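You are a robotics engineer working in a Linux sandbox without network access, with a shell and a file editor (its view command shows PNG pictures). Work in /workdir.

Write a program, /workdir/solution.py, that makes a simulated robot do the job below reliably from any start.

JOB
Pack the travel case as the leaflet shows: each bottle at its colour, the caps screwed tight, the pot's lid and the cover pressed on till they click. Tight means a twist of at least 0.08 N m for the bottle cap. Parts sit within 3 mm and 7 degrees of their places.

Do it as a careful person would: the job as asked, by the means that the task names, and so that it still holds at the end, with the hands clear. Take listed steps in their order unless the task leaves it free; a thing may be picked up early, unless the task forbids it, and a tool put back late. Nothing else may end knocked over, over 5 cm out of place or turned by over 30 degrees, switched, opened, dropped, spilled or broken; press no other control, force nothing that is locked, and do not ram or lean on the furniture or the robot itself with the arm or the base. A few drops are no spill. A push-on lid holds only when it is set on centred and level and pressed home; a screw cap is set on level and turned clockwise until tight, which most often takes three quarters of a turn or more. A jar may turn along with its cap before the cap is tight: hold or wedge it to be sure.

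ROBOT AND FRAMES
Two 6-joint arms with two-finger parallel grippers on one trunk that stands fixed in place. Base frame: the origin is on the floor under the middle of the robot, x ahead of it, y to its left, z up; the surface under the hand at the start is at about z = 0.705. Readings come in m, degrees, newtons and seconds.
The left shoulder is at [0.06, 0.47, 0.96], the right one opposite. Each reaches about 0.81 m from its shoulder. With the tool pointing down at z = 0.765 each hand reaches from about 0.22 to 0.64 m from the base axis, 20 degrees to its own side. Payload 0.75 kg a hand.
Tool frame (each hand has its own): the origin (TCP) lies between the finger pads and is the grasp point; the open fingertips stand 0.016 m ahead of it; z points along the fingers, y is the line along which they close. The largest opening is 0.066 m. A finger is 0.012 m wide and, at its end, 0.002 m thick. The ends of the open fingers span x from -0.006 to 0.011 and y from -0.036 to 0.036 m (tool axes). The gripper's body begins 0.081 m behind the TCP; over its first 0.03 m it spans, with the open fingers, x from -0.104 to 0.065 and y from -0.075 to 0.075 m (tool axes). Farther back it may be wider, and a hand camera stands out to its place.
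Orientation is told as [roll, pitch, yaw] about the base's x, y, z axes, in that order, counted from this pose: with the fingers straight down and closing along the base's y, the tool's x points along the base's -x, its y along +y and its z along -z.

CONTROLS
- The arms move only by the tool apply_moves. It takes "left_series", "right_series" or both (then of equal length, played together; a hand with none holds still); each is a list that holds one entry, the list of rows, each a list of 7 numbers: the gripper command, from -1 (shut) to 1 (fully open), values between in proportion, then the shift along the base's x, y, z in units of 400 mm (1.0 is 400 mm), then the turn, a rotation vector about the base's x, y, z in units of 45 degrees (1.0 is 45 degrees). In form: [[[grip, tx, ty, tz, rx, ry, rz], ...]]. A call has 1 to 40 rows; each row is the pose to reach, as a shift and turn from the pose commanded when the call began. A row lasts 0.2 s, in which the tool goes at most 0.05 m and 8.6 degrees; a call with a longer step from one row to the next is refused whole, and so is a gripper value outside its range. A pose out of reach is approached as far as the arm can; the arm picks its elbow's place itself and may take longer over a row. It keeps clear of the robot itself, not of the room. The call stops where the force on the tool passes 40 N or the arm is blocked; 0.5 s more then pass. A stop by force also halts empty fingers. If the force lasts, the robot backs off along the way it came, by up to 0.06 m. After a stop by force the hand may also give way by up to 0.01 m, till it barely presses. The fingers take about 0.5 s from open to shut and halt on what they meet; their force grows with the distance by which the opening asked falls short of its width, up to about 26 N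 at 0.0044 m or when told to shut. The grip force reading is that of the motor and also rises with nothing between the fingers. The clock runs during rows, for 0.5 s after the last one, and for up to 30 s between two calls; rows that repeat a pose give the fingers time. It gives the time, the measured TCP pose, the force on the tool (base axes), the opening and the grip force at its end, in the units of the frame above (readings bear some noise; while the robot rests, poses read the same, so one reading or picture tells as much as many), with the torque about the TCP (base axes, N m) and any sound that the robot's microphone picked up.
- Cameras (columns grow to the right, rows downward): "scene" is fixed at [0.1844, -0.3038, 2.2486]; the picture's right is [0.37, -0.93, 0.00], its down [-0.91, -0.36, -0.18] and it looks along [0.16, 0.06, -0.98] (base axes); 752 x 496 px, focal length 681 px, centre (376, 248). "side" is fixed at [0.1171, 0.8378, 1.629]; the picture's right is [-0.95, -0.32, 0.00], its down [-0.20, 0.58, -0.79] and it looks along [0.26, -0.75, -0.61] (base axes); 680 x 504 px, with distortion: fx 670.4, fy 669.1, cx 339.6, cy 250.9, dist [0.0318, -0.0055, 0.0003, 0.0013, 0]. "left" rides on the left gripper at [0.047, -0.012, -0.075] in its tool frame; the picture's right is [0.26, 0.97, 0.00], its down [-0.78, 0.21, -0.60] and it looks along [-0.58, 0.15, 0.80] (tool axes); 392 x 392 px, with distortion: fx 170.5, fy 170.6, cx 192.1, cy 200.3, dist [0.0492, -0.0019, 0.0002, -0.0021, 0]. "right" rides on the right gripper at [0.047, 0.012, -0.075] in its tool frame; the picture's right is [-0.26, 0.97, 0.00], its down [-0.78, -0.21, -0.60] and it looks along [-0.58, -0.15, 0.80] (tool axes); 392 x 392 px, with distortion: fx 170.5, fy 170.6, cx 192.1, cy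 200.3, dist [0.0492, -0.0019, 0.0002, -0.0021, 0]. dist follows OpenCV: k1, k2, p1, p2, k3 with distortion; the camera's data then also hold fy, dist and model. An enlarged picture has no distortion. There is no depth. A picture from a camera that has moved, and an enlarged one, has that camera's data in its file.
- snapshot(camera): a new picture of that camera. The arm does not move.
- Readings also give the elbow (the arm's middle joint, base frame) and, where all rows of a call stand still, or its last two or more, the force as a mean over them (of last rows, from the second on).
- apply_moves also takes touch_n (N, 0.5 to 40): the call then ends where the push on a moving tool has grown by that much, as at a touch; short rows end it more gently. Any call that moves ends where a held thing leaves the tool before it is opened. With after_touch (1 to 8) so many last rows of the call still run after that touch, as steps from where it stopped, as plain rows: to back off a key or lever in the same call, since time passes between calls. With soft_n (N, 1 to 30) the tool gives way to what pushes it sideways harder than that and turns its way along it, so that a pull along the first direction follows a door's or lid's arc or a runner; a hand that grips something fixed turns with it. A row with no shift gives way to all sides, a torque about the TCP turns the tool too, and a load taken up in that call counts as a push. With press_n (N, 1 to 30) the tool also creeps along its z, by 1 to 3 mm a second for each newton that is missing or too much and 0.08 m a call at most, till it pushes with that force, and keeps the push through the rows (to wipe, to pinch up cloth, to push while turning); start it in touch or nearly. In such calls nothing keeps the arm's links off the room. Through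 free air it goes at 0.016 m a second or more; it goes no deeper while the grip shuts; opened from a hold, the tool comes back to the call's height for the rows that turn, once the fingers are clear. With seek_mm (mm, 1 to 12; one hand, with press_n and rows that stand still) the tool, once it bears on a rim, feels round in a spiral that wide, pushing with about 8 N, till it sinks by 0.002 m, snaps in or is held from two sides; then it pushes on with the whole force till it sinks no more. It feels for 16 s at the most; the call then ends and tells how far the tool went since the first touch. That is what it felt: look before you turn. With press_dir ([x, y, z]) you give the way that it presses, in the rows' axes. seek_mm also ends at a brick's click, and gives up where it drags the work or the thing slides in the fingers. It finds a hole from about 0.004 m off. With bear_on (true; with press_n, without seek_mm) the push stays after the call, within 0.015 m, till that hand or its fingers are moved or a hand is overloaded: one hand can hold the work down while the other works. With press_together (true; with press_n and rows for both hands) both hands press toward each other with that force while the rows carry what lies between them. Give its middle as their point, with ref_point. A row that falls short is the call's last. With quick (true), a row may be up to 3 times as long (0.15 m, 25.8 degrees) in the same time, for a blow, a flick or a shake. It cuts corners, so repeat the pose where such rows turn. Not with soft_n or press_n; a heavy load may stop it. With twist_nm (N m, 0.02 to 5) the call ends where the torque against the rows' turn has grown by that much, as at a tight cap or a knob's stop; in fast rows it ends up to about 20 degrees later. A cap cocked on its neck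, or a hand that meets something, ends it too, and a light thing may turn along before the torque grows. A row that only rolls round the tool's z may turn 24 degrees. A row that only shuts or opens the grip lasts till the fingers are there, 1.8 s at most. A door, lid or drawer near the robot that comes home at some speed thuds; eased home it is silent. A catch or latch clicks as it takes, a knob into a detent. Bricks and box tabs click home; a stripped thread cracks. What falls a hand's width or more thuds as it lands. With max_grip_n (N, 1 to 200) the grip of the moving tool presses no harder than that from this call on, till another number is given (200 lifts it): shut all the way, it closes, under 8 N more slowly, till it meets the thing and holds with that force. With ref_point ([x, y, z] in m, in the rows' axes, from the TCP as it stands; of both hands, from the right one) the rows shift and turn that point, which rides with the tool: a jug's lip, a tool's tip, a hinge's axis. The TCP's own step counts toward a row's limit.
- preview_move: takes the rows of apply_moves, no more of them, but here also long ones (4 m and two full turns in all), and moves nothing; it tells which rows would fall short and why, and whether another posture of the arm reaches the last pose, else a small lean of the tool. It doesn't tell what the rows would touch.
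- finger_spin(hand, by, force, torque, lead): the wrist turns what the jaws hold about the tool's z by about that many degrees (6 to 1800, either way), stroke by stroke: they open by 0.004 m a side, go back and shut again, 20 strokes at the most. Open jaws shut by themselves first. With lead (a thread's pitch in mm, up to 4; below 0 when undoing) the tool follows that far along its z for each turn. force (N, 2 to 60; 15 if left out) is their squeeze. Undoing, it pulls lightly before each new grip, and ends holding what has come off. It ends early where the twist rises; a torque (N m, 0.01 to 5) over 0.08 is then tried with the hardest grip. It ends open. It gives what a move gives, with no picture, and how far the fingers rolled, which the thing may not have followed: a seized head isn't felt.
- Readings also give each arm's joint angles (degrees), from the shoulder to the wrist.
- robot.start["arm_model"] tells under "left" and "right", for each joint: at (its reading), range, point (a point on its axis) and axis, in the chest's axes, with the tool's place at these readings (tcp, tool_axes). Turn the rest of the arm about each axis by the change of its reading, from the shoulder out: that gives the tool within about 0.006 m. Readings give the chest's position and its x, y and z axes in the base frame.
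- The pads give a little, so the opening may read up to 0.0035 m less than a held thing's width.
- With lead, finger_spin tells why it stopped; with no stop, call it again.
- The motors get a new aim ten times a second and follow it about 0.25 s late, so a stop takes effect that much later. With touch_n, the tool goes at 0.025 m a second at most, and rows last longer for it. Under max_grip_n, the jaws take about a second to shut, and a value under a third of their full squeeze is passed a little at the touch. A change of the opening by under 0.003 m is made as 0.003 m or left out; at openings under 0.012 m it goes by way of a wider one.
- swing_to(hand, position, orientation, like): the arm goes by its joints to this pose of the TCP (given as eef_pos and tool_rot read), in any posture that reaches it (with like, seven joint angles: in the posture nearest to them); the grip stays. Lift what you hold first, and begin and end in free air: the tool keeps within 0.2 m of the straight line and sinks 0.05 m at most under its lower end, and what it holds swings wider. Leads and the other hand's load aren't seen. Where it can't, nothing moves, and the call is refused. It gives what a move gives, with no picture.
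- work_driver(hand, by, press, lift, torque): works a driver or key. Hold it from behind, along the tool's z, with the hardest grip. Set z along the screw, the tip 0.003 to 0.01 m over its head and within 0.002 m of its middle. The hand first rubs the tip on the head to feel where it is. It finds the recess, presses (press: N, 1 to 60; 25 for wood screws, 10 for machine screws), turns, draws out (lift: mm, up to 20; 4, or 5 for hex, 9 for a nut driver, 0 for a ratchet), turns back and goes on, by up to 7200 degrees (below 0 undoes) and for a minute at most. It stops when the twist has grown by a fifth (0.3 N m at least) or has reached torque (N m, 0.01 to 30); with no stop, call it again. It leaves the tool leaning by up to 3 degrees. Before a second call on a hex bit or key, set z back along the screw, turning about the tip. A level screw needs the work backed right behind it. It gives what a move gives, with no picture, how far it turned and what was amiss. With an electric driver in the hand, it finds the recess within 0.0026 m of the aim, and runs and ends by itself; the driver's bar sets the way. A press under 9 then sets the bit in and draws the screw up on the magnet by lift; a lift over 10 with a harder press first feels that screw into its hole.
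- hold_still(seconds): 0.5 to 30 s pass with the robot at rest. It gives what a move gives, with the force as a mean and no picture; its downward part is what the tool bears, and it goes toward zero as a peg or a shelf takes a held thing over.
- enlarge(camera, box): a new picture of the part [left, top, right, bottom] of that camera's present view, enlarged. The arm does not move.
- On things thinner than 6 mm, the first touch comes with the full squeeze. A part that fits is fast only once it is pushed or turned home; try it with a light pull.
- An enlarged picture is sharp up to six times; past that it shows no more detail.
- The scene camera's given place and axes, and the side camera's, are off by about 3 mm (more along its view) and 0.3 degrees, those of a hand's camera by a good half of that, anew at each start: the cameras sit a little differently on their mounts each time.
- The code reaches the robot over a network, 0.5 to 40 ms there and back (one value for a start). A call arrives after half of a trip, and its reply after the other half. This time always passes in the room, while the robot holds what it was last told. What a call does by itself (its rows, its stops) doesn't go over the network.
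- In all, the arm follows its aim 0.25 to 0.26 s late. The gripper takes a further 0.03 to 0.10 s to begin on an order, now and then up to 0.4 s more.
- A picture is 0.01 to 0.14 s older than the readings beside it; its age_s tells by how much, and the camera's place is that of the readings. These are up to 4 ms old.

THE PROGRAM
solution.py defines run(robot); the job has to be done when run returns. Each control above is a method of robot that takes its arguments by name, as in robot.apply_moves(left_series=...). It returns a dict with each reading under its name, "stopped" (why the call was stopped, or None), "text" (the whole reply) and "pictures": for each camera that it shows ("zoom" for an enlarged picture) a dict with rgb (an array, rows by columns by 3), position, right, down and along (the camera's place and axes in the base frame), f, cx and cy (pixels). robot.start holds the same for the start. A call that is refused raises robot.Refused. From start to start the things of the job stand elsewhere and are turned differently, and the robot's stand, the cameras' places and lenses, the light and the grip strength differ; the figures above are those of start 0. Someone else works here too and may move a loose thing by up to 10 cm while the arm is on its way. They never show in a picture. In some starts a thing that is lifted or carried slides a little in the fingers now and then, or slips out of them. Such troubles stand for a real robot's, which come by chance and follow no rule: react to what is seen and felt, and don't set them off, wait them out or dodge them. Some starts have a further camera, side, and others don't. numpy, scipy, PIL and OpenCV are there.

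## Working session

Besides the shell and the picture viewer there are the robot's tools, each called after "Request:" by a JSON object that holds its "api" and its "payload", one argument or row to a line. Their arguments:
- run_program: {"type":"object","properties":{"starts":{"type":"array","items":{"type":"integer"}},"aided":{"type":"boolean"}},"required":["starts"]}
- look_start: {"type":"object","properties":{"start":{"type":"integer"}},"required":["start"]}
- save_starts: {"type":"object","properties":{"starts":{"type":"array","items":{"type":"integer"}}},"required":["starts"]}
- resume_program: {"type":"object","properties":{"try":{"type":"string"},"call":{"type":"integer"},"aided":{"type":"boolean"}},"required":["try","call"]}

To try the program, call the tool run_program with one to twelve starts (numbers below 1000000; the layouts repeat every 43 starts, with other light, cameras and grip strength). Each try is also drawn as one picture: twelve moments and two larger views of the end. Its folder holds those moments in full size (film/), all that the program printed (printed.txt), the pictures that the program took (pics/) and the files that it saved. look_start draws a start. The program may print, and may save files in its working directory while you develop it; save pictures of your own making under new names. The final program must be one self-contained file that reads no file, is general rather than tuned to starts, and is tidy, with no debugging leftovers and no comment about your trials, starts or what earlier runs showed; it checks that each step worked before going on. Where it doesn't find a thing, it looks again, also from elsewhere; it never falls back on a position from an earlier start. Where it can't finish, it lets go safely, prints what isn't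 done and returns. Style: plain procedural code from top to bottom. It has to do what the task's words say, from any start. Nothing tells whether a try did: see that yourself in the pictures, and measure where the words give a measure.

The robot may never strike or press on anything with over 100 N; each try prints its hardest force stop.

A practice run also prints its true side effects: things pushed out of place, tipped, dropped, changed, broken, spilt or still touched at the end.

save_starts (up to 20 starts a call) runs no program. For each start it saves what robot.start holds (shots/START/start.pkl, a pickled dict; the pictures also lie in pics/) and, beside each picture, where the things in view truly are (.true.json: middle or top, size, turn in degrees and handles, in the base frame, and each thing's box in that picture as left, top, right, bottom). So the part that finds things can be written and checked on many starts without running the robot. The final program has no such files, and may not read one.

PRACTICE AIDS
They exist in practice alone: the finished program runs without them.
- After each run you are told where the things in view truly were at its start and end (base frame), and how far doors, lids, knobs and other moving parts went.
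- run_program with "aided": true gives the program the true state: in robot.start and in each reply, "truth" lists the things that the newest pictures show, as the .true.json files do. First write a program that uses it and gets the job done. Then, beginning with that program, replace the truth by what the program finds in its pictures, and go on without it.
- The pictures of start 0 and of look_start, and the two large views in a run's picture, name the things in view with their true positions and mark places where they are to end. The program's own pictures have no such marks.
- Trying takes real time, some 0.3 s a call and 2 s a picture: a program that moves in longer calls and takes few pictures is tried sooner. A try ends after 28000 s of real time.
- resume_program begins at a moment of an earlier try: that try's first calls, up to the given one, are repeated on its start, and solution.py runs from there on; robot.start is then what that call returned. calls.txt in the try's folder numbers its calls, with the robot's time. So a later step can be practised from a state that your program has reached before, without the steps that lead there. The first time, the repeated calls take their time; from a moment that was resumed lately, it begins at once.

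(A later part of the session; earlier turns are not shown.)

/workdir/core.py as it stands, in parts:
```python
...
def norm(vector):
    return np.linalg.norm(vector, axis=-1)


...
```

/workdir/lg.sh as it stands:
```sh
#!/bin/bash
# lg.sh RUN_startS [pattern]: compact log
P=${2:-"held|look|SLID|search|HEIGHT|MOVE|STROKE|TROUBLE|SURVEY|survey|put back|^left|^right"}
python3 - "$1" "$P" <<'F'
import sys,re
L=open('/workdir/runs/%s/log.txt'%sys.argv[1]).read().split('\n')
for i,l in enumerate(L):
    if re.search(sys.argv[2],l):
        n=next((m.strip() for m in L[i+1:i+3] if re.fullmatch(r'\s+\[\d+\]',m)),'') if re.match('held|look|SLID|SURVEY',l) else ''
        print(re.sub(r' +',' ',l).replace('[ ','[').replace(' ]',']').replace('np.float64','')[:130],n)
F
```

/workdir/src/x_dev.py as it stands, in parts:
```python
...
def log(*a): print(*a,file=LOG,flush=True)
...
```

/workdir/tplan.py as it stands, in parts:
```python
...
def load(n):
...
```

Request:
{"api": "run_program", "payload": {
  "starts": [44,50,53,71,49,63,55,57,65,46,51,56],
  "aided": true
}}

```text
start 44: the program ran to its end; ended at 1030 s after 639 calls; force stops 0; side effects: none; picture: runs/026_start44/film.png
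truly, at the start (base frame, m): travel case middle [0.41, -0.07, 0.726], turned -90.0 degrees; pink travel bottle middle [0.518, 0.254, 0.721], turned 178.0 degrees; yellow travel bottle middle [0.495, 0.059, 0.75], turned -124.0 degrees; green travel bottle middle [0.443, 0.249, 0.721], turned -3.0 degrees; travel cream pot middle [0.275, -0.132, 0.729], turned -117.0 degrees; guest soap middle [0.479, -0.108, 0.739], turned -98.0 degrees; bottle cap middle [0.305, -0.038, 0.72], turned 26.0 degrees; bottle cap middle [0.246, 0.117, 0.72], turned 136.0 degrees; bottle cap middle [0.363, 0.133, 0.72], turned 82.0 degrees; pot lid middle [0.296, -0.319, 0.717], turned -138.0 degrees; clear case cover middle [0.508, -0.245, 0.739], turned -98.0 degrees; travel kit board middle [0.405, -0.07, 0.708], turned -90.0 degrees; cotton wipe middle [0.69, -0.283, 0.707], its own corners [[0.649, -0.333, 0.706], [0.714, -0.339, 0.708], [0.731, -0.232, 0.706], [0.665, -0.226, 0.707]], 100% lying open; travel case leaflet middle [0.392, -0.602, 0.838], turned -107.0 degrees; cotton wipe middle [0.726, -0.403, 0.726], its own corners [[0.731, -0.445, 0.724], [0.763, -0.388, 0.724], [0.764, -0.385, 0.726], [0.732, -0.443, 0.727]], 57% lying open; cotton wipe middle [0.722, -0.401, 0.721], its own corners [[0.717, -0.359, 0.721], [0.685, -0.416, 0.72], [0.685, -0.419, 0.722], [0.716, -0.361, 0.724]], 57% lying open
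truly, at the end (base frame, m): travel case middle [0.392, -0.063, 0.726], turned -90.0 degrees; pink travel bottle middle [0.487, 0.092, 0.727], turned -122.0 degrees; yellow travel bottle middle [0.391, -0.022, 0.756], turned 179.0 degrees; green travel bottle middle [0.392, -0.06, 0.756], turned -173.0 degrees; travel cream pot middle [0.275, -0.132, 0.729], turned -116.0 degrees; guest soap middle [0.479, -0.108, 0.739], turned -97.0 degrees; bottle cap middle [0.516, 0.07, 0.727], turned 52.0 degrees; bottle cap middle [0.246, 0.117, 0.72], turned 136.0 degrees; bottle cap middle [0.391, -0.022, 0.792], turned -72.0 degrees; pot lid middle [0.296, -0.319, 0.717], turned -137.0 degrees; clear case cover middle [0.508, -0.245, 0.739], turned -98.0 degrees; travel case leaflet middle [0.392, -0.602, 0.838], turned -107.0 degrees
Setback: the fingers met something on their way to the green cap
Setback: the fingers met something on their way to the green cap
Setback: the fingers met something on their way to the green cap
Setback: the fingers met something on their way to the green cap
Setback: the fingers met something on their way to the green cap
Setback: the fingers met something on their way to the green cap
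Setback: the fingers met something on their way to the green cap
Setback: the fingers met something on their way to the green cap
Setback: the fingers met something on their way to the green cap
Setback: the fingers met something on their way to the green cap
Setback: the fingers met something on their way to the green cap
Setback: the fingers met something on their way to the green cap
Setback: the fingers met something on their way to the green cap
Setback: the fingers met something on their way to the green cap
Setback: the fingers met something on their way to the green cap
Setback: the fingers met something on their way to the green cap
Setback: the fingers met something on their way to the green cap
Setback: the green cap is not where it was
Not done: green cap, pot, lid, soap, cover

start 50: the program ran to its end; ended at 1226 s after 815 calls; force stops 0; side effects: none; picture: runs/026_start50/film.png
truly, at the start (base frame, m): travel case middle [0.456, -0.02, 0.726], turned -89.0 degrees; pink travel bottle middle [0.508, 0.305, 0.721], turned 4.0 degrees; yellow travel bottle middle [0.55, 0.145, 0.75], turned 24.0 degrees; green travel bottle middle [0.466, 0.175, 0.75], turned 14.0 degrees; travel cream pot middle [0.38, -0.155, 0.729], turned -176.0 degrees; guest soap middle [0.572, 0.016, 0.739], turned -126.0 degrees; bottle cap middle [0.293, 0.068, 0.72], turned 3.0 degrees; bottle cap middle [0.403, 0.125, 0.72], turned 84.0 degrees; bottle cap middle [0.313, 0.157, 0.72], turned 127.0 degrees; pot lid middle [0.406, -0.242, 0.717], turned 34.0 degrees; clear case cover middle [0.593, -0.159, 0.739], turned -55.0 degrees; travel kit board middle [0.451, -0.02, 0.708], turned -89.0 degrees; travel case leaflet middle [0.456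, -0.534, 0.838], turned -107.0 degrees
truly, at the end (base frame, m): travel case middle [0.396, -0.028, 0.726], turned -68.0 degrees; pink travel bottle middle [0.367, 0.046, 0.756], turned 175.0 degrees; yellow travel bottle middle [0.38, 0.01, 0.756], turned 1.0 degrees; green travel bottle middle [0.395, -0.025, 0.756], turned -120.0 degrees; travel cream pot middle [0.411, -0.064, 0.747], turned 116.0 degrees; guest soap middle [0.426, -0.102, 0.749], turned 112.0 degrees; bottle cap middle [0.395, -0.025, 0.792], turned 74.0 degrees; bottle cap middle [0.367, 0.046, 0.792], turned -127.0 degrees; bottle cap middle [0.38, 0.01, 0.792], turned -53.0 degrees; pot lid middle [0.411, -0.064, 0.764], turned 71.0 degrees; clear case cover middle [0.396, -0.028, 0.777], turned -68.0 degrees; travel case leaflet middle [0.456, -0.534, 0.838], turned -107.0 degrees
Setback: the yellow cap is not where it was
The case is packed.
Unsure: the pink cap is screwed down, but its twist was not felt
Unsure: the green cap is screwed down, but its twist was not felt
Unsure: the yellow cap is screwed down, but its twist was not felt

start 53: the program ran to its end; ended at 1901 s after 1725 calls; force stops 0; side effects: none; picture: runs/026_start53/film.png
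truly, at the start (base frame, m): travel case middle [0.458, -0.027, 0.726], turned -91.0 degrees; pink travel bottle middle [0.533, 0.288, 0.721], turned 1.0 degrees; yellow travel bottle middle [0.522, 0.103, 0.75], turned 98.0 degrees; green travel bottle middle [0.482, 0.287, 0.721], turned 0.0 degrees; travel cream pot middle [0.356, -0.131, 0.729], turned -144.0 degrees; guest soap middle [0.3, -0.22, 0.739], turned -97.0 degrees; bottle cap middle [0.4, 0.025, 0.72], turned 64.0 degrees; bottle cap middle [0.414, 0.115, 0.72], turned 49.0 degrees; bottle cap middle [0.326, 0.163, 0.72], turned -25.0 degrees; pot lid middle [0.416, -0.222, 0.717], turned 110.0 degrees; clear case cover middle [0.567, -0.068, 0.739], turned 103.0 degrees; travel kit board middle [0.453, -0.027, 0.708], turned -91.0 degrees
truly, at the end (base frame, m): travel case middle [0.413, -0.066, 0.726], turned -48.0 degrees; pink travel bottle middle [0.361, -0.007, 0.756], turned -65.0 degrees; yellow travel bottle middle [0.387, -0.036, 0.756], turned -101.0 degrees; green travel bottle middle [0.411, -0.064, 0.756], turned 60.0 degrees; travel cream pot middle [0.439, -0.095, 0.747], turned -164.0 degrees; guest soap middle [0.467, -0.125, 0.749], turned 132.0 degrees; bottle cap middle [0.361, -0.007, 0.792], turned 93.0 degrees; bottle cap middle [0.411, -0.064, 0.792], turned 69.0 degrees; bottle cap middle [0.387, -0.036, 0.792], turned 132.0 degrees; pot lid middle [0.439, -0.095, 0.764], turned 136.0 degrees; clear case cover middle [0.567, -0.068, 0.739], turned 103.0 degrees; travel kit board middle [0.453, -0.027, 0.708], turned -91.0 degrees; travel case leaflet middle [0.443, -0.55, 0.838], turned -110.0 degrees
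Setback: the green bottle does not go into its place
Setback: the cover is not where it was
Setback: the cover lies otherwise than planned
Setback: the cover is not where it was
Setback: the cover is not where it was
Setback: the cover is not in the fingers as it should be
Setback: the cover is not in the fingers as it should be
Setback: no way was found to the next thing
Setback: no way was found to the next thing
Setback: the cover is not in the fingers as it should be
Setback: no way was found to the next thing
Setback: no way was found to the next thing
CRASH s(**series, **options))["stopped"]:
                    ~~~~~~~~~~~~~~~~~~~~~~~^^^^^^^^^^^^^^^^^^^^^
  File "solution.py", line 1720, in g
    if r.get('time_s',0)>s.cap: raise RuntimeError('dev time cap')
                                ^^^^^^^^^^^^^^^^^^^^^^^^^^^^^^^^^^
RuntimeError: dev time cap

start 71: the program ran to its end; ended at 1420 s after 1100 calls; force stops 0; side effects: none; picture: runs/026_start71/film.png
truly, at the start (base frame, m): travel case middle [0.41, 0.03, 0.726], turned -90.0 degrees; pink travel bottle middle [0.445, 0.354, 0.721], turned 4.0 degrees; yellow travel bottle middle [0.431, 0.182, 0.75], turned 172.0 degrees; green travel bottle middle [0.366, 0.241, 0.75], turned 178.0 degrees; travel cream pot middle [0.256, -0.141, 0.729], turned 118.0 degrees; guest soap middle [0.397, -0.115, 0.739], turned 141.0 degrees; bottle cap middle [0.271, 0.055, 0.72], turned -149.0 degrees; bottle cap middle [0.327, 0.174, 0.72], turned 29.0 degrees; bottle cap middle [0.24, 0.216, 0.719], turned -173.0 degrees; pot lid middle [0.31, -0.209, 0.717], turned -91.0 degrees; clear case cover middle [0.584, -0.093, 0.738], turned 26.0 degrees; travel kit board middle [0.405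, 0.03, 0.708], turned -90.0 degrees
truly, at the end (base frame, m): travel case middle [0.292, 0.102, 0.726], turned -90.0 degrees; pink travel bottle middle [0.291, 0.181, 0.756], turned 123.0 degrees; yellow travel bottle middle [0.292, 0.143, 0.756], turned -96.0 degrees; green travel bottle middle [0.291, 0.105, 0.756], turned 6.0 degrees; travel cream pot middle [0.292, 0.063, 0.747], turned 25.0 degrees; guest soap middle [0.292, 0.023, 0.749], turned -90.0 degrees; bottle cap middle [0.291, 0.181, 0.792], turned 178.0 degrees; bottle cap middle [0.291, 0.105, 0.792], turned -150.0 degrees; bottle cap middle [0.292, 0.143, 0.792], turned 115.0 degrees; pot lid middle [0.292, 0.063, 0.764], turned 165.0 degrees; clear case cover middle [0.585, -0.094, 0.738], turned 26.0 degrees; travel case leaflet middle [0.405, -0.5, 0.838], turned -108.0 degrees
Setback: the cover is not where it was
Setback: the cover is not in the fingers as it should be
Setback: the cover lies otherwise than planned
Setback: the cover is not where it was
Setback: the cover is not in the fingers as it should be
Setback: the cover is not in the fingers as it should be
Setback: the cover is not in the fingers as it should be
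Setback: the cover lies otherwise than planned
Setback: the cover lies otherwise than planned
Setback: the cover is not in the fingers as it should be
Setback: the cover is not where it was
Not done: cover

start 49: the program ran to its end; ended at 1621 s after 1763 calls; force stops 1, the hardest at 50 N; side effects: none; picture: runs/026_start49/film.png
truly, at the start (base frame, m): travel case middle [0.359, -0.186, 0.726], turned -90.0 degrees; pink travel bottle middle [0.41, 0.07, 0.75], turned -30.0 degrees; yellow travel bottle middle [0.455, -0.029, 0.75], turned -158.0 degrees; green travel bottle middle [0.386, 0.007, 0.75], turned 145.0 degrees; travel cream pot middle [0.261, -0.281, 0.729], turned -111.0 degrees; guest soap middle [0.248, -0.126, 0.739], turned 61.0 degrees; bottle cap middle [0.282, -0.057, 0.72], turned 150.0 degrees; bottle cap middle [0.213, -0.011, 0.72], turned 37.0 degrees; bottle cap middle [0.278, 0.068, 0.72], turned 98.0 degrees; pot lid middle [0.202, -0.413, 0.717], turned 124.0 degrees; clear case cover middle [0.489, -0.226, 0.739], turned 85.0 degrees; travel kit board middle [0.354, -0.186, 0.708], turned -90.0 degrees; cotton wipe middle [0.64, -0.383, 0.707], its own corners [[0.599, -0.433, 0.706], [0.664, -0.44, 0.708], [0.68, -0.333, 0.706], [0.615, -0.326, 0.707]], 100% lying open; travel case leaflet middle [0.362, -0.691, 0.838], turned -108.0 degrees; cotton wipe middle [0.676, -0.503, 0.726], its own corners [[0.68, -0.546, 0.724], [0.713, -0.488, 0.724], [0.714, -0.485, 0.726], [0.682, -0.543, 0.727]], 57% lying open
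truly, at the end (base frame, m): travel case middle [0.35, -0.194, 0.726], turned -90.0 degrees; pink travel bottle middle [0.351, -0.115, 0.756], turned 34.0 degrees; yellow travel bottle middle [0.35, -0.153, 0.756], turned 52.0 degrees; green travel bottle middle [0.35, -0.189, 0.757], turned -111.0 degrees; travel cream pot middle [0.35, -0.231, 0.748], turned -178.0 degrees; guest soap middle [0.35, -0.275, 0.75], turned -90.0 degrees; bottle cap middle [0.349, -0.186, 0.793], turned -174.0 degrees; bottle cap middle [0.351, -0.115, 0.792], turned 42.0 degrees; bottle cap middle [0.35, -0.153, 0.792], turned -127.0 degrees; pot lid middle [0.35, -0.231, 0.764], turned 76.0 degrees; clear case cover middle [0.41, -0.251, 0.794], turned -3.0 degrees; travel case leaflet middle [0.226, -0.755, 0.838], turned -102.0 degrees
Setback: the pot is not where it was
Setback: the fingers met something on their way to the cover
Setback: something is under the cover
Setback: the right arm was stopped on its way
Setback: no way was found to the next thing
Setback: the cover is not in the fingers as it should be
Setback: no way was found to the next thing
Setback: no way was found to the next thing
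Setback: no way was found to the next thing
Setback: no way was found to the next thing
Setback: no way was found to the next thing
Setback: no way was found to the next thing
Setback: no way was found to the next thing
Not done: cover
Unsure: the pink cap is screwed down, but its twist was not felt
Unsure: the yellow cap is screwed down, but its twist was not felt
Unsure: the green cap is screwed down, but its twist was not felt

start 63: the program ran to its end; ended at 1806 s after 1457 calls; force stops 0; side effects: none; picture: runs/026_start63/film.png
truly, at the start (base frame, m): travel case middle [0.401, -0.12, 0.726], turned 161.0 degrees; pink travel bottle middle [0.571, 0.172, 0.75], turned 125.0 degrees; yellow travel bottle middle [0.526, 0.1, 0.75], turned -135.0 degrees; green travel bottle middle [0.497, 0.251, 0.721], turned 3.0 degrees; travel cream pot middle [0.306, -0.222, 0.729], turned -171.0 degrees; guest soap middle [0.418, -0.002, 0.739], turned 32.0 degrees; bottle cap middle [0.336, 0.016, 0.72], turned -97.0 degrees; bottle cap middle [0.329, 0.11, 0.72], turned 37.0 degrees; bottle cap middle [0.36, 0.203, 0.717], turned 67.0 degrees; pot lid middle [0.301, -0.277, 0.717], turned 180.0 degrees; clear case cover middle [0.553, -0.257, 0.739], turned 169.0 degrees; travel kit board middle [0.453, -0.069, 0.708], turned -91.0 degrees
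truly, at the end (base frame, m): travel case middle [0.386, -0.124, 0.726], turned 156.0 degrees; pink travel bottle middle [0.458, -0.155, 0.756], turned 80.0 degrees; yellow travel bottle middle [0.424, -0.141, 0.756], turned -163.0 degrees; green travel bottle middle [0.388, -0.126, 0.756], turned 154.0 degrees; travel cream pot middle [0.35, -0.108, 0.747], turned -74.0 degrees; guest soap middle [0.312, -0.092, 0.749], turned 157.0 degrees; bottle cap middle [0.458, -0.155, 0.792], turned -61.0 degrees; bottle cap middle [0.388, -0.126, 0.792], turned 10.0 degrees; bottle cap middle [0.424, -0.141, 0.792], turned -146.0 degrees; pot lid middle [0.35, -0.108, 0.764], turned 126.0 degrees; clear case cover middle [0.386, -0.124, 0.777], turned 157.0 degrees; travel case leaflet middle [0.438, -0.592, 0.838], turned -107.0 degrees
Setback: the cover does not go into its place
Setback: the cover does not go into its place
The case is packed.
Unsure: the pink cap is screwed down, but its twist was not felt
Unsure: the yellow cap is screwed down, but its twist was not felt
Unsure: the green cap is screwed down, but its twist was not felt

start 55: the program ran to its end; ended at 1356 s after 923 calls; force stops 0; side effects: none; picture: runs/026_start55/film.png
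truly, at the start (base frame, m): travel case middle [0.407, -0.084, 0.726], turned -90.0 degrees; pink travel bottle middle [0.547, 0.093, 0.75], turned 104.0 degrees; yellow travel bottle middle [0.463, 0.058, 0.75], turned 31.0 degrees; green travel bottle middle [0.414, 0.173, 0.75], turned 86.0 degrees; travel cream pot middle [0.344, -0.19, 0.729], turned -12.0 degrees; guest soap middle [0.497, -0.336, 0.739], turned -125.0 degrees; bottle cap middle [0.302, -0.059, 0.72], turned 150.0 degrees; bottle cap middle [0.336, 0.055, 0.72], turned -95.0 degrees; bottle cap middle [0.352, 0.14, 0.72], turned -15.0 degrees; pot lid middle [0.297, -0.311, 0.717], turned -40.0 degrees; clear case cover middle [0.546, -0.104, 0.739], turned 126.0 degrees; travel kit board middle [0.402, -0.084, 0.708], turned -90.0 degrees; cotton wipe middle [0.69, -0.283, 0.707], its own corners [[0.649, -0.333, 0.706], [0.714, -0.34, 0.708], [0.73, -0.233, 0.706], [0.665, -0.226, 0.707]], 100% lying open
truly, at the end (base frame, m): travel case middle [0.396, -0.097, 0.726], turned -66.0 degrees; pink travel bottle middle [0.365, -0.025, 0.756], turned 158.0 degrees; yellow travel bottle middle [0.38, -0.06, 0.756], turned -2.0 degrees; green travel bottle middle [0.394, -0.095, 0.756], turned 16.0 degrees; travel cream pot middle [0.412, -0.134, 0.747], turned -91.0 degrees; guest soap middle [0.429, -0.171, 0.749], turned 114.0 degrees; bottle cap middle [0.365, -0.025, 0.792], turned -65.0 degrees; bottle cap middle [0.38, -0.06, 0.792], turned -132.0 degrees; bottle cap middle [0.394, -0.095, 0.792], turned -50.0 degrees; pot lid middle [0.412, -0.134, 0.764], turned 27.0 degrees; clear case cover middle [0.396, -0.097, 0.777], turned 114.0 degrees; travel case leaflet middle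 [0.41, -0.604, 0.838], turned -108.0 degrees
The case is packed.
Unsure: the pink cap is screwed down, but its twist was not felt
Unsure: the yellow cap is screwed down, but its twist was not felt
Unsure: the green cap is screwed down, but its twist was not felt

start 57: the program ran to its end; ended at 1150 s after 816 calls; force stops 0; side effects: none; picture: runs/026_start57/film.png
truly, at the start (base frame, m): travel case middle [0.41, -0.07, 0.726], turned -90.0 degrees; pink travel bottle middle [0.46, 0.179, 0.75], turned 115.0 degrees; yellow travel bottle middle [0.505, 0.038, 0.75], turned -78.0 degrees; green travel bottle middle [0.41, 0.15, 0.75], turned -90.0 degrees; travel cream pot middle [0.263, -0.125, 0.729], turned 27.0 degrees; guest soap middle [0.372, -0.271, 0.739], turned -24.0 degrees; bottle cap middle [0.306, -0.015, 0.72], turned 167.0 degrees; bottle cap middle [0.313, 0.053, 0.72], turned 160.0 degrees; bottle cap middle [0.349, 0.18, 0.72], turned -111.0 degrees; pot lid middle [0.253, -0.294, 0.717], turned 11.0 degrees; clear case cover middle [0.56, -0.218, 0.739], turned 132.0 degrees; travel kit board middle [0.405, -0.07, 0.708], turned -90.0 degrees; cotton wipe middle [0.69, -0.283, 0.707], its own corners [[0.649, -0.333, 0.706], [0.714, -0.34, 0.708], [0.73, -0.233, 0.706], [0.665, -0.226, 0.707]], 100% lying open
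truly, at the end (base frame, m): travel case middle [0.39, -0.071, 0.726], turned -92.0 degrees; pink travel bottle middle [0.392, 0.008, 0.756], turned 11.0 degrees; yellow travel bottle middle [0.391, -0.03, 0.756], turned 119.0 degrees; green travel bottle middle [0.39, -0.068, 0.756], turned -32.0 degrees; travel cream pot middle [0.389, -0.111, 0.747], turned 100.0 degrees; guest soap middle [0.388, -0.152, 0.749], turned 89.0 degrees; bottle cap middle [0.39, -0.068, 0.792], turned 165.0 degrees; bottle cap middle [0.391, -0.03, 0.792], turned 42.0 degrees; bottle cap middle [0.392, 0.008, 0.792], turned -115.0 degrees; pot lid middle [0.389, -0.111, 0.764], turned 40.0 degrees; clear case cover middle [0.39, -0.071, 0.777], turned 88.0 degrees; travel case leaflet middle [0.424, -0.591, 0.838], turned -110.0 degrees
The case is packed.
Unsure: the green cap is screwed down, but its twist was not felt

start 65: the program ran to its end; ended at 1302 s after 965 calls; force stops 0; side effects: none; picture: runs/026_start65/film.png
truly, at the start (base frame, m): travel case middle [0.465, 0.025, 0.726], turned -1.0 degrees; pink travel bottle middle [0.516, 0.209, 0.75], turned -135.0 degrees; yellow travel bottle middle [0.489, 0.124, 0.75], turned 8.0 degrees; green travel bottle middle [0.44, 0.223, 0.75], turned -10.0 degrees; travel cream pot middle [0.408, -0.189, 0.729], turned 78.0 degrees; guest soap middle [0.358, -0.107, 0.739], turned -90.0 degrees; bottle cap middle [0.308, 0.109, 0.72], turned 51.0 degrees; bottle cap middle [0.301, 0.177, 0.72], turned -33.0 degrees; bottle cap middle [0.298, 0.241, 0.718], turned -39.0 degrees; pot lid middle [0.371, -0.248, 0.717], turned 17.0 degrees; clear case cover middle [0.612, -0.17, 0.739],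 turned -23.0 degrees; travel kit board middle [0.455, -0.02, 0.708], turned -90.0 degrees
truly, at the end (base frame, m): travel case middle [0.448, 0.055, 0.726], turned -4.0 degrees; pink travel bottle middle [0.37, 0.06, 0.756], turned 102.0 degrees; yellow travel bottle middle [0.407, 0.058, 0.756], turned -113.0 degrees; green travel bottle middle [0.445, 0.055, 0.756], turned 131.0 degrees; travel cream pot middle [0.487, 0.051, 0.747], turned 95.0 degrees; guest soap middle [0.528, 0.05, 0.749], turned -4.0 degrees; bottle cap middle [0.407, 0.058, 0.792], turned 58.0 degrees; bottle cap middle [0.37, 0.06, 0.792], turned -39.0 degrees; bottle cap middle [0.445, 0.055, 0.792], turned -154.0 degrees; pot lid middle [0.487, 0.051, 0.764], turned 133.0 degrees; clear case cover middle [0.448, 0.055, 0.777], turned 176.0 degrees; travel case leaflet middle [0.466, -0.544, 0.838], turned -111.0 degrees
Setback: the cap is not in the fingers as it should be
The case is packed.

start 46: the program ran to its end; ended at 1220 s after 857 calls; force stops 0; side effects: none; picture: runs/026_start46/film.png
truly, at the start (base frame, m): travel case middle [0.474, -0.034, 0.726], turned -90.0 degrees; pink travel bottle middle [0.614, 0.223, 0.75], turned 14.0 degrees; yellow travel bottle middle [0.534, 0.083, 0.75], turned -81.0 degrees; green travel bottle middle [0.467, 0.17, 0.75], turned -164.0 degrees; travel cream pot middle [0.315, -0.196, 0.729], turned -140.0 degrees; guest soap middle [0.401, -0.164, 0.739], turned -111.0 degrees; bottle cap middle [0.373, 0.008, 0.72], turned 113.0 degrees; bottle cap middle [0.338, 0.126, 0.72], turned 130.0 degrees; bottle cap middle [0.448, 0.233, 0.718], turned -173.0 degrees; pot lid middle [0.409, -0.275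, 0.717], turned -90.0 degrees; clear case cover middle [0.594, -0.097, 0.739], turned -72.0 degrees; travel kit board middle [0.469, -0.034, 0.708], turned -90.0 degrees
truly, at the end (base frame, m): travel case middle [0.428, 0.039, 0.726], turned -90.0 degrees; pink travel bottle middle [0.428, 0.118, 0.756], turned -135.0 degrees; yellow travel bottle middle [0.427, 0.08, 0.756], turned -178.0 degrees; green travel bottle middle [0.428, 0.042, 0.756], turned -43.0 degrees; travel cream pot middle [0.428, 0.0, 0.747], turned 79.0 degrees; guest soap middle [0.428, -0.04, 0.749], turned 90.0 degrees; bottle cap middle [0.428, 0.118, 0.792], turned -3.0 degrees; bottle cap middle [0.428, 0.042, 0.792], turned 82.0 degrees; bottle cap middle [0.427, 0.08, 0.792], turned -91.0 degrees; pot lid middle [0.428, 0.0, 0.764], turned 63.0 degrees; clear case cover middle [0.428, 0.039, 0.777], turned -90.0 degrees; travel case leaflet middle [0.458, -0.548, 0.838], turned -106.0 degrees
Setback: the right arm was stopped on its way
Setback: the cover is not in the fingers as it should be
Setback: the right arm was stopped on its way
The case is packed.

start 51: the program ran to its end; ended at 1165 s after 941 calls; force stops 0; side effects: none; picture: runs/026_start51/film.png
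truly, at the start (base frame, m): travel case middle [0.458, -0.142, 0.726], turned -2.0 degrees; pink travel bottle middle [0.576, 0.052, 0.75], turned 143.0 degrees; yellow travel bottle middle [0.541, -0.034, 0.75], turned -170.0 degrees; green travel bottle middle [0.446, 0.013, 0.75], turned -89.0 degrees; travel cream pot middle [0.385, -0.247, 0.729], turned 35.0 degrees; guest soap middle [0.316, -0.08, 0.739], turned -113.0 degrees; bottle cap middle [0.371, -0.063, 0.72], turned 89.0 degrees; bottle cap middle [0.367, -0.016, 0.72], turned -88.0 degrees; bottle cap middle [0.305, 0.012, 0.72], turned -61.0 degrees; pot lid middle [0.393, -0.423, 0.717], turned 85.0 degrees; clear case cover middle [0.614, -0.298, 0.739], turned 95.0 degrees; travel kit board middle [0.461, -0.172, 0.708], turned -88.0 degrees; travel case leaflet middle [0.46, -0.691, 0.838], turned -106.0 degrees; cotton wipe middle [0.74, -0.383, 0.707], its own corners [[0.699, -0.433, 0.706], [0.764, -0.44, 0.708], [0.78, -0.333, 0.706], [0.715, -0.326, 0.707]], 100% lying open
truly, at the end (base frame, m): travel case middle [0.459, -0.141, 0.726], turned -1.0 degrees; pink travel bottle middle [0.38, -0.141, 0.756], turned -20.0 degrees; yellow travel bottle middle [0.417, -0.141, 0.756], turned -80.0 degrees; green travel bottle middle [0.456, -0.142, 0.756], turned -48.0 degrees; travel cream pot middle [0.497, -0.141, 0.747], turned 34.0 degrees; guest soap middle [0.539, -0.142, 0.749], turned 180.0 degrees; bottle cap middle [0.417, -0.141, 0.792], turned 40.0 degrees; bottle cap middle [0.38, -0.141, 0.792], turned 133.0 degrees; bottle cap middle [0.456, -0.142, 0.792], turned -129.0 degrees; pot lid middle [0.497, -0.141, 0.764], turned -113.0 degrees; clear case cover middle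 [0.459, -0.141, 0.777], turned 179.0 degrees; travel case leaflet middle [0.46, -0.691, 0.838], turned -106.0 degrees
The case is packed.

start 56: the program ran to its end; ended at 1182 s after 835 calls; force stops 0; side effects: none; picture: runs/026_start56/film.png
truly, at the start (base frame, m): travel case middle [0.488, -0.086, 0.726], turned -95.0 degrees; pink travel bottle middle [0.61, 0.183, 0.75], turned -92.0 degrees; yellow travel bottle middle [0.546, 0.076, 0.75], turned -39.0 degrees; green travel bottle middle [0.52, 0.155, 0.75], turned -174.0 degrees; travel cream pot middle [0.365, -0.181, 0.729], turned -40.0 degrees; guest soap middle [0.425, -0.037, 0.739], turned 143.0 degrees; bottle cap middle [0.348, 0.045, 0.72], turned -126.0 degrees; bottle cap middle [0.447, 0.077, 0.72], turned -68.0 degrees; bottle cap middle [0.352, 0.182, 0.72], turned 143.0 degrees; pot lid middle [0.425, -0.263, 0.717], turned 83.0 degrees; clear case cover middle [0.638, -0.179, 0.739], turned -64.0 degrees; travel kit board middle [0.497, -0.064, 0.708], turned -92.0 degrees
truly, at the end (base frame, m): travel case middle [0.483, -0.174, 0.726], turned -83.0 degrees; pink travel bottle middle [0.473, -0.095, 0.756], turned -77.0 degrees; yellow travel bottle middle [0.479, -0.133, 0.756], turned -178.0 degrees; green travel bottle middle [0.483, -0.171, 0.756], turned 88.0 degrees; travel cream pot middle [0.488, -0.212, 0.747], turned -107.0 degrees; guest soap middle [0.493, -0.253, 0.749], turned -83.0 degrees; bottle cap middle [0.473, -0.095, 0.792], turned 107.0 degrees; bottle cap middle [0.479, -0.133, 0.792], turned 179.0 degrees; bottle cap middle [0.483, -0.171, 0.792], turned -20.0 degrees; pot lid middle [0.488, -0.212, 0.764], turned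 -56.0 degrees; clear case cover middle [0.483, -0.174, 0.777], turned -83.0 degrees; travel case leaflet middle [0.491, -0.591, 0.838], turned -106.0 degrees
The case is packed.
```

```bash
cd /workdir; cat tang.py; for s in 44 50 53 71 49 63 55 57 65 46 51 56; do echo "== $s"; grep -E "STROKE" runs/026_start$s/log.txt | awk '{printf "%s/%s/%s/%s ", $2,$3,$4,substr($5,1,1)} END{print ""}'; done
```

```text
import json,sys,re,numpy as np
for run in sys.argv[1:]:
    L=open(f'runs/{run}/log.txt').read().split('\n'); last=None; print(run)
    def rel(n,col):
        t=json.load(open(f'runs/{run}/t%03d.json'%n))
        b=[x for x in t if x['name']==col+' travel bottle']
        if not b: return None
        b=b[0]; c=min((x for x in t if x['name']=='bottle cap'),key=lambda x:np.linalg.norm(np.array(x['centre'])-b['centre']-np.array([0,0,.04])))
        return c['yaw']-b['yaw'],b['yaw'],np.array(b['centre'][:2])*1e3
    lag=[];fz=[];zs=[]
    for l in L:
        m=re.fullmatch(r'\s+\[(\d+)\]',l)
        if m: last=int(m[1])
        m=re.match(r' t-?\d+/(-?[\d.]+) .*z([\d.]+) .*Fz(-?\d+)',l)
        if m: lag.append(int(float(m[1])*10)); zs.append(float(m[2])); fz.append(int(m[3]))
        if l.startswith('HEIGHT') and ' cap' in l: col=l.split()[1]; prev=rel(last,col); tot=0; lag=[];zs=[];fz=[]
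        if l.startswith('STROKE'):
            r=rel(last,col)
            if r and prev:
                d=(prev[0]-r[0]+20)%360-20; tot+=d
                print('  ',col,' '.join(l.split()[1:4]),'tot%.0f'%tot,'bottle%.0f'%((prev[1]-r[1]+20)%360-20),r[2]-prev[2],'Fz%d..%d'%(fz[0],fz[-1]),'dz%.1f'%(zs[-1]-zs[0]),'lag',*lag)
            prev=r; lag=[];zs=[];fz=[]
== 44
0/5/h2.5/F 1/5/h0.2/F 2/13/h-2.9/F 3/16/h-1.3/T 0/5/h3.2/F 1/5/h0.4/F 2/13/h-0.7/T 
== 50
0/5/h2.4/F 1/5/h-0.2/F 2/13/h-1.6/F 3/16/h-2.0/F 4/19/h-2.4/F 0/5/h3.5/F 1/5/h1.3/F 2/13/h-0.3/F 3/16/h-0.7/F 4/19/h-0.9/F 0/5/h2.5/F 1/5/h0.6/F 2/13/h-1.0/F 3/16/h-1.6/F 4/19/h-1.3/F 
== 53
0/5/h4.2/F 1/5/h1.8/F 2/13/h0.6/F 3/16/h1.0/T 0/5/h3.8/F 1/5/h1.6/F 2/13/h0.6/F 3/16/h-0.4/F 4/19/h0.3/T 0/5/h4.3/F 1/5/h2.1/F 2/13/h0.3/F 3/16/h0.7/F 4/19/h0.7/F 
== 71
0/5/h3.1/F 1/5/h1.2/F 2/13/h-0.7/F 3/16/h-0.9/F 4/19/h-0.8/T 0/5/h3.1/F 1/5/h0.8/F 2/13/h-1.1/F 3/16/h-0.6/T 0/5/h3.2/F 1/5/h1.1/F 2/13/h-0.7/F 3/16/h-0.6/F 4/19/h0.4/T 
== 49
0/5/h2.8/F 1/5/h0.2/F 2/13/h-1.6/F 3/16/h-2.0/F 4/19/h-2.4/F 0/5/h3.4/F 1/5/h1.2/F 2/13/h-0.9/F 3/16/h-1.8/F 4/19/h-2.0/F 0/5/h3.9/F 1/5/h1.0/F 2/13/h-0.6/F 3/16/h-0.9/F 4/19/h-1.2/F 
== 63
0/5/h4.8/F 1/5/h2.5/F 2/5/h1.1/F 3/13/h0.3/F 4/16/h1.4/F 5/19/h1.2/F 0/5/h4.5/F 1/5/h1.9/F 2/13/h-0.1/F 3/16/h-0.4/F 4/19/h0.7/F 0/5/h3.7/F 1/5/h0.8/F 2/13/h-0.6/F 3/16/h0.4/F 4/19/h-2.0/F 
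== 55
0/5/h3.9/F 1/5/h1.4/F 2/13/h-0.4/F 3/16/h-0.6/F 4/19/h-0.7/F 0/5/h3.6/F 1/5/h2.0/F 2/13/h-0.5/F 3/16/h-1.2/F 4/19/h-0.8/F 0/5/h4.1/F 1/5/h1.9/F 2/13/h-0.2/F 3/16/h-0.5/F 4/19/h-0.6/F 
== 57
0/5/h3.4/F 1/5/h1.1/F 2/13/h-0.4/F 3/16/h0.6/T 0/5/h4.4/F 1/5/h2.3/F 2/13/h0.1/F 3/16/h-0.9/F 4/19/h-0.2/T 0/5/h4.4/F 1/5/h2.3/F 2/13/h0.2/F 3/16/h-0.7/F 4/19/h-0.6/F 
== 65
0/5/h4.2/F 1/5/h1.6/F 2/13/h0.0/F 3/16/h-0.3/F 4/19/h0.1/T 0/5/h4.5/F 1/5/h2.2/F 2/13/h0.4/F 3/16/h0.3/T 0/5/h4.4/F 1/5/h1.6/F 2/13/h-0.0/F 3/16/h0.0/F 4/19/h0.3/T 
== 46
0/5/h3.2/F 1/5/h0.9/F 2/13/h-0.7/F 3/16/h-0.5/T 0/5/h2.8/F 1/5/h0.2/F 2/13/h-0.9/F 3/16/h-1.5/F 4/19/h-0.8/T 0/5/h3.3/F 1/5/h1.6/F 2/13/h-0.4/F 3/16/h-0.1/T 
== 51
0/5/h3.6/F 1/5/h1.0/F 2/13/h-0.5/F 3/16/h-0.5/T 0/5/h3.6/F 1/5/h0.5/F 2/13/h-0.5/T 0/5/h3.6/F 1/5/h0.6/F 2/13/h-0.8/T 
== 56
0/5/h4.6/F 1/5/h2.2/F 2/13/h1.0/T 0/5/h4.4/F 1/5/h2.2/F 2/13/h0.5/T 0/5/h4.1/F 1/5/h2.0/F 2/13/h0.4/T 
```

```bash
cd /workdir; cat > tang.py <<'E'
import json,sys,re,numpy as np
for run in sys.argv[1:]:
    L=open(f'runs/{run}/log.txt').read().split('\n'); last=None; out=run
    def rel(n,col):
        t=json.load(open(f'runs/{run}/t%03d.json'%n))
        b=[x for x in t if x['name']==col+' travel bottle']
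        if not b: return None
        b=b[0]; c=min((x for x in t if x['name']=='bottle cap'),key=lambda x:np.linalg.norm(np.array(x['centre'])-b['centre']-np.array([0,0,.04])))
        return c['yaw']-b['yaw'],b['yaw'],np.array(b['centre'][:2])*1e3
    for l in L:
        m=re.fullmatch(r'\s+\[(\d+)\]',l)
        if m: last=int(m[1])
        m=re.match(r' push .*Fz(-?\d+) Mz(\S+)',l)
        if m: f0,m0=int(m[1]),float(m[2])
        m=re.match(r' t(-?\d+)/(-?[\d.]+) .*Fz(-?\d+) Mz(\S+)',l)
        if m: q6,lag,f1,m1=int(m[1]),float(m[2]),int(m[3]),float(m[4])
        if l.startswith('HEIGHT') and ' cap' in l: col=l.split()[1]; prev=rel(last,col); tot=0; out+='\n  '+col[:2]
        if l.startswith('STROKE'):
            r=rel(last,col)
            if r and prev:
                d=(prev[0]-r[0]+20)%360-20; tot+=d
                if int(l.split()[1])>=2: out+=' | %sN %.0f b%.0f F%d/%d M%.2f lag%.1f%s'%(l.split()[2],tot,(prev[1]-r[1]+20)%360-20,f0,f1,m1,lag,' T%d'%q6 if 'True' in l else '')
            prev=r
    print(out)
E
python3 tang.py 026_start{44,50,53,71,49,63,55,57,65,46,51,56}
```

```text
026_start44
  pi | 13N 708 b137 F17/15 M0.14 lag0.3 | 16N 712 b14 F17/3 M0.00 lag0.0 T-133
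  ye | 13N 707 b48 F18/4 M-0.08 lag0.0 T56
026_start50
  pi | 13N 709 b159 F16/18 M0.12 lag0.7 | 16N 713 b290 F20/20 M0.13 lag1.0 | 19N 715 b281 F20/21 M0.10 lag0.8
  gr | 13N 707 b148 F17/14 M0.05 lag0.4 | 16N 711 b285 F15/17 M0.13 lag0.7 | 19N 714 b290 F24/21 M0.13 lag0.4
  ye | 13N 707 b150 F14/15 M0.10 lag0.3 | 16N 712 b290 F20/20 M0.16 lag0.6 | 19N 714 b292 F22/21 M0.14 lag1.3
026_start53
  pi | 13N 708 b143 F18/14 M0.13 lag0.4 | 16N 711 b30 F18/3 M-0.02 lag0.0 T-109
  ye | 13N 706 b136 F18/12 M0.05 lag0.6 | 16N 710 b287 F20/20 M0.14 lag0.8 | 19N 710 b66 F20/2 M-0.04 lag0.0 T-87
  gr | 13N 708 b142 F20/14 M0.13 lag0.8 | 16N 709 b276 F20/15 M0.13 lag0.4 | 19N 709 b239 F18/18 M0.10 lag0.5
026_start71
  pi | 13N 710 b145 F18/16 M0.15 lag1.1 | 16N 713 b290 F20/17 M0.15 lag0.7 | 19N 713 b24 F23/0 M-0.07 lag0.0 T-123
  ye | 13N 712 b154 F18/18 M0.12 lag1.3 | 16N 715 b15 F21/5 M-0.08 lag0.0 T-132
  gr | 13N 709 b156 F18/14 M0.10 lag0.7 | 16N 712 b292 F21/20 M0.13 lag0.9 | 19N 714 b4 F21/2 M-0.04 lag0.0 T-145
026_start49
  pi | 13N 712 b146 F19/19 M0.13 lag0.5 | 16N 720 b283 F25/20 M0.08 lag0.2 | 19N 721 b280 F21/17 M0.12 lag0.9
  ye | 13N 708 b107 F17/14 M0.14 lag0.4 | 16N 720 b284 F24/21 M0.14 lag0.7 | 19N 720 b290 F24/18 M0.07 lag0.4
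  gr | 13N 712 b107 F21/19 M0.12 lag0.3 | 16N 711 b292 F22/16 M0.06 lag0.5 | 19N 714 b285 F24/15 M0.07 lag0.4
026_start63
  pi | 5N 701 b161 F11/8 M0.08 lag0.4 | 13N 711 b286 F15/14 M0.04 lag0.6 | 16N 713 b277 F21/16 M0.07 lag0.4 | 19N 714 b289 F21/17 M0.08 lag0.8
  ye | 13N 709 b148 F21/14 M0.04 lag0.7 | 16N 715 b273 F20/16 M0.11 lag0.6 | 19N 720 b264 F22/18 M0.08 lag0.8
  gr | 13N 711 b160 F17/13 M0.10 lag0.9 | 16N 714 b279 F20/16 M0.03 lag1.0 | 19N 719 b293 F21/19 M0.11 lag1.2
026_start55
  pi | 13N 710 b148 F17/14 M0.13 lag0.8 | 16N 712 b293 F22/16 M0.12 lag0.7 | 19N 720 b286 F21/17 M0.14 lag0.8
  ye | 13N 713 b120 F22/20 M0.07 lag0.9 | 16N 714 b285 F18/15 M0.13 lag0.9 | 19N 720 b290 F25/20 M0.17 lag0.7
  gr | 13N 709 b129 F20/14 M0.09 lag0.3 | 16N 715 b288 F22/19 M0.09 lag1.0 | 19N 715 b285 F24/16 M0.06 lag1.1
026_start57
  pi | 13N 709 b145 F18/15 M0.12 lag0.7 | 16N 710 b117 F22/-2 M0.00 lag0.0 T-15
  ye | 13N 710 b102 F18/17 M0.08 lag0.4 | 16N 709 b284 F20/16 M0.09 lag0.6 | 19N 717 b50 F20/1 M-0.01 lag0.0 T-92
  gr | 13N 709 b100 F18/13 M0.07 lag0.5 | 16N 711 b280 F18/15 M0.13 lag0.8 | 19N 720 b286 F22/21 M0.06 lag0.4
026_start65
  pi | 13N 708 b162 F14/17 M0.12 lag1.0 | 16N 710 b286 F21/16 M0.07 lag0.6 | 19N 714 b28 F23/-1 M-0.01 lag0.0 T-117
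  ye | 13N 709 b95 F18/14 M0.02 lag0.3 | 16N 712 b14 F17/4 M0.00 lag0.0 T-132
  gr | 13N 707 b90 F15/11 M0.08 lag0.7 | 16N 711 b291 F17/17 M0.10 lag0.5 | 19N 715 b13 F23/4 M-0.03 lag0.0 T-130
026_start46
  pi | 13N 707 b152 F18/14 M0.15 lag0.6 | 16N 721 b36 F25/4 M-0.03 lag0.0 T-99
  ye | 13N 708 b153 F16/14 M0.12 lag1.0 | 16N 716 b281 F19/20 M0.18 lag1.0 | 19N 720 b1 F25/1 M0.00 lag0.0 T-145
  gr | 13N 710 b150 F17/16 M0.19 lag1.2 | 16N 713 b166 F19/0 M0.00 lag0.0 T18
026_start51
  pi
  pi | 13N 707 b161 F17/16 M0.13 lag0.6 | 16N 711 b19 F21/6 M-0.06 lag0.0 T-127
  ye | 13N 710 b50 F14/3 M0.02 lag0.0 T28
  gr
  gr | 13N 708 b100 F20/3 M-0.05 lag0.0 T78
026_start56
  pi | 13N 709 b17 F17/2 M-0.08 lag0.0 T13
  ye | 13N 708 b2 F20/3 M-0.02 lag0.0 T26
  gr | 13N 711 b22 F21/2 M-0.02 lag0.0 T42
```

```bash
cd /workdir; ./lg.sh 026_start44 "MOVE|TROUBLE|SURVEY|survey|put back|SLID|search|STROKE|HEIGHT" | head -70; cat ov.py
```

```text
SURVEY [] [1]
MOVE case right False 0.0485 t87 
SURVEY [] [5]
MOVE pink bottle left True 0.032 t126 
HEIGHT pink bottle [0. 0. 0.] -0.4 [1.3 1.] 
SURVEY [] [12]
MOVE yellow bottle left True 0.032 t188 
HEIGHT yellow bottle [0. 0. 0.] -0.8 [-0.3 0.7] 
SURVEY [] [19]
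MOVE green bottle left True 0.032 t245 
HEIGHT green bottle [0. 0. 0.] -0.8 [1. 1.2] 
SURVEY [] [26]
MOVE pink cap left True 0.025 t308 
HEIGHT pink cap [0. 0. 0.] 5.0 [-0.2 0.3] 
STROKE 0 5 h2.5 False 
STROKE 1 5 h0.2 False 
STROKE 2 13 h-2.9 False 
STROKE 3 16 h-1.3 True 
 survey case 0.57 [-0.6 -0.7 0.] 
SURVEY [] [41]
MOVE yellow cap left True 0.025 t459 
HEIGHT yellow cap [0. 0. 0.] 5.2 [0.4 0.6] 
STROKE 0 5 h3.2 False 
STROKE 1 5 h0.4 False 
SLID [-1.2 -0. -7.5] [0. -0.5 -0.] 1.00 [52]
STROKE 2 13 h-0.7 True 
SURVEY [] [54]
MOVE green cap left False 0.025 t583 
searched green cap ((1.0), array([1.5, -3.1, 6.3])) 
TROUBLE the fingers met something on their way to the green cap 
SURVEY [] [56]
MOVE green cap left False 0.025 t612 
TROUBLE the fingers met something on their way to the green cap 
SURVEY [] [58]
MOVE green cap left False 0.025 t636 
TROUBLE the fingers met something on their way to the green cap 
SURVEY [] [60]
MOVE green cap left False 0.025 t661 
TROUBLE the fingers met something on their way to the green cap 
SURVEY [] [62]
MOVE green cap left False 0.025 t686 
TROUBLE the fingers met something on their way to the green cap 
SURVEY [] [64]
MOVE green cap left False 0.025 t712 
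TROUBLE the fingers met something on their way to the green cap 
SURVEY [] [66]
MOVE green cap left False 0.025 t737 
TROUBLE the fingers met something on their way to the green cap 
SURVEY [] [68]
MOVE green cap left False 0.025 t762 
TROUBLE the fingers met something on their way to the green cap 
SURVEY [] [70]
MOVE green cap left False 0.025 t788 
TROUBLE the fingers met something on their way to the green cap 
 survey case 0.60 [-0.1 -1.1 0.] 
SURVEY [] [72]
MOVE green cap left False 0.025 t814 
TROUBLE the fingers met something on their way to the green cap 
SURVEY [] [74]
MOVE green cap left False 0.025 t839 
TROUBLE the fingers met something on their way to the green cap 
SURVEY [] [76]
MOVE green cap left False 0.025 t864 
TROUBLE the fingers met something on their way to the green cap 
SURVEY [] [78]
MOVE green cap left False 0.025 t890 
TROUBLE the fingers met something on their way to the green cap 
SURVEY [] [80]
MOVE green cap left False 0.025 t917 
TROUBLE the fingers met something on their way to the green cap 
import sys,glob,cv2,numpy as np
# ov.py RUN:START cols size numbers-or-globs
r,s=sys.argv[1].split(':'); run=f'runs/{int(r):03d}_start{s}'
n=int(sys.argv[2]); size=int(sys.argv[3]); fs=[]
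for pat in sys.argv[4:]:
    if ':' in pat: r,s=pat.split(':'); run=f'runs/{int(r):03d}_start{s}'; continue
    fs+=sorted(glob.glob(f'{run}/d{int(pat):03d}_*' if pat.isdigit() else f'{run}/{pat}'))
ims=[]
for f in fs:
    im=cv2.imread(f); k=size/max(im.shape[:2]); im=cv2.resize(im,None,fx=k,fy=k,interpolation=cv2.INTER_AREA); c=np.zeros((size,size,3),np.uint8); c[:im.shape[0],:im.shape[1]]=im; ims.append(c)
ims+=[ims[0]*0]*(-len(ims)%n)
cv2.imwrite('tmp/a.png',np.vstack([np.hstack(ims[i:i+n]) for i in range(0,len(ims),n)])); print(len(fs))
```

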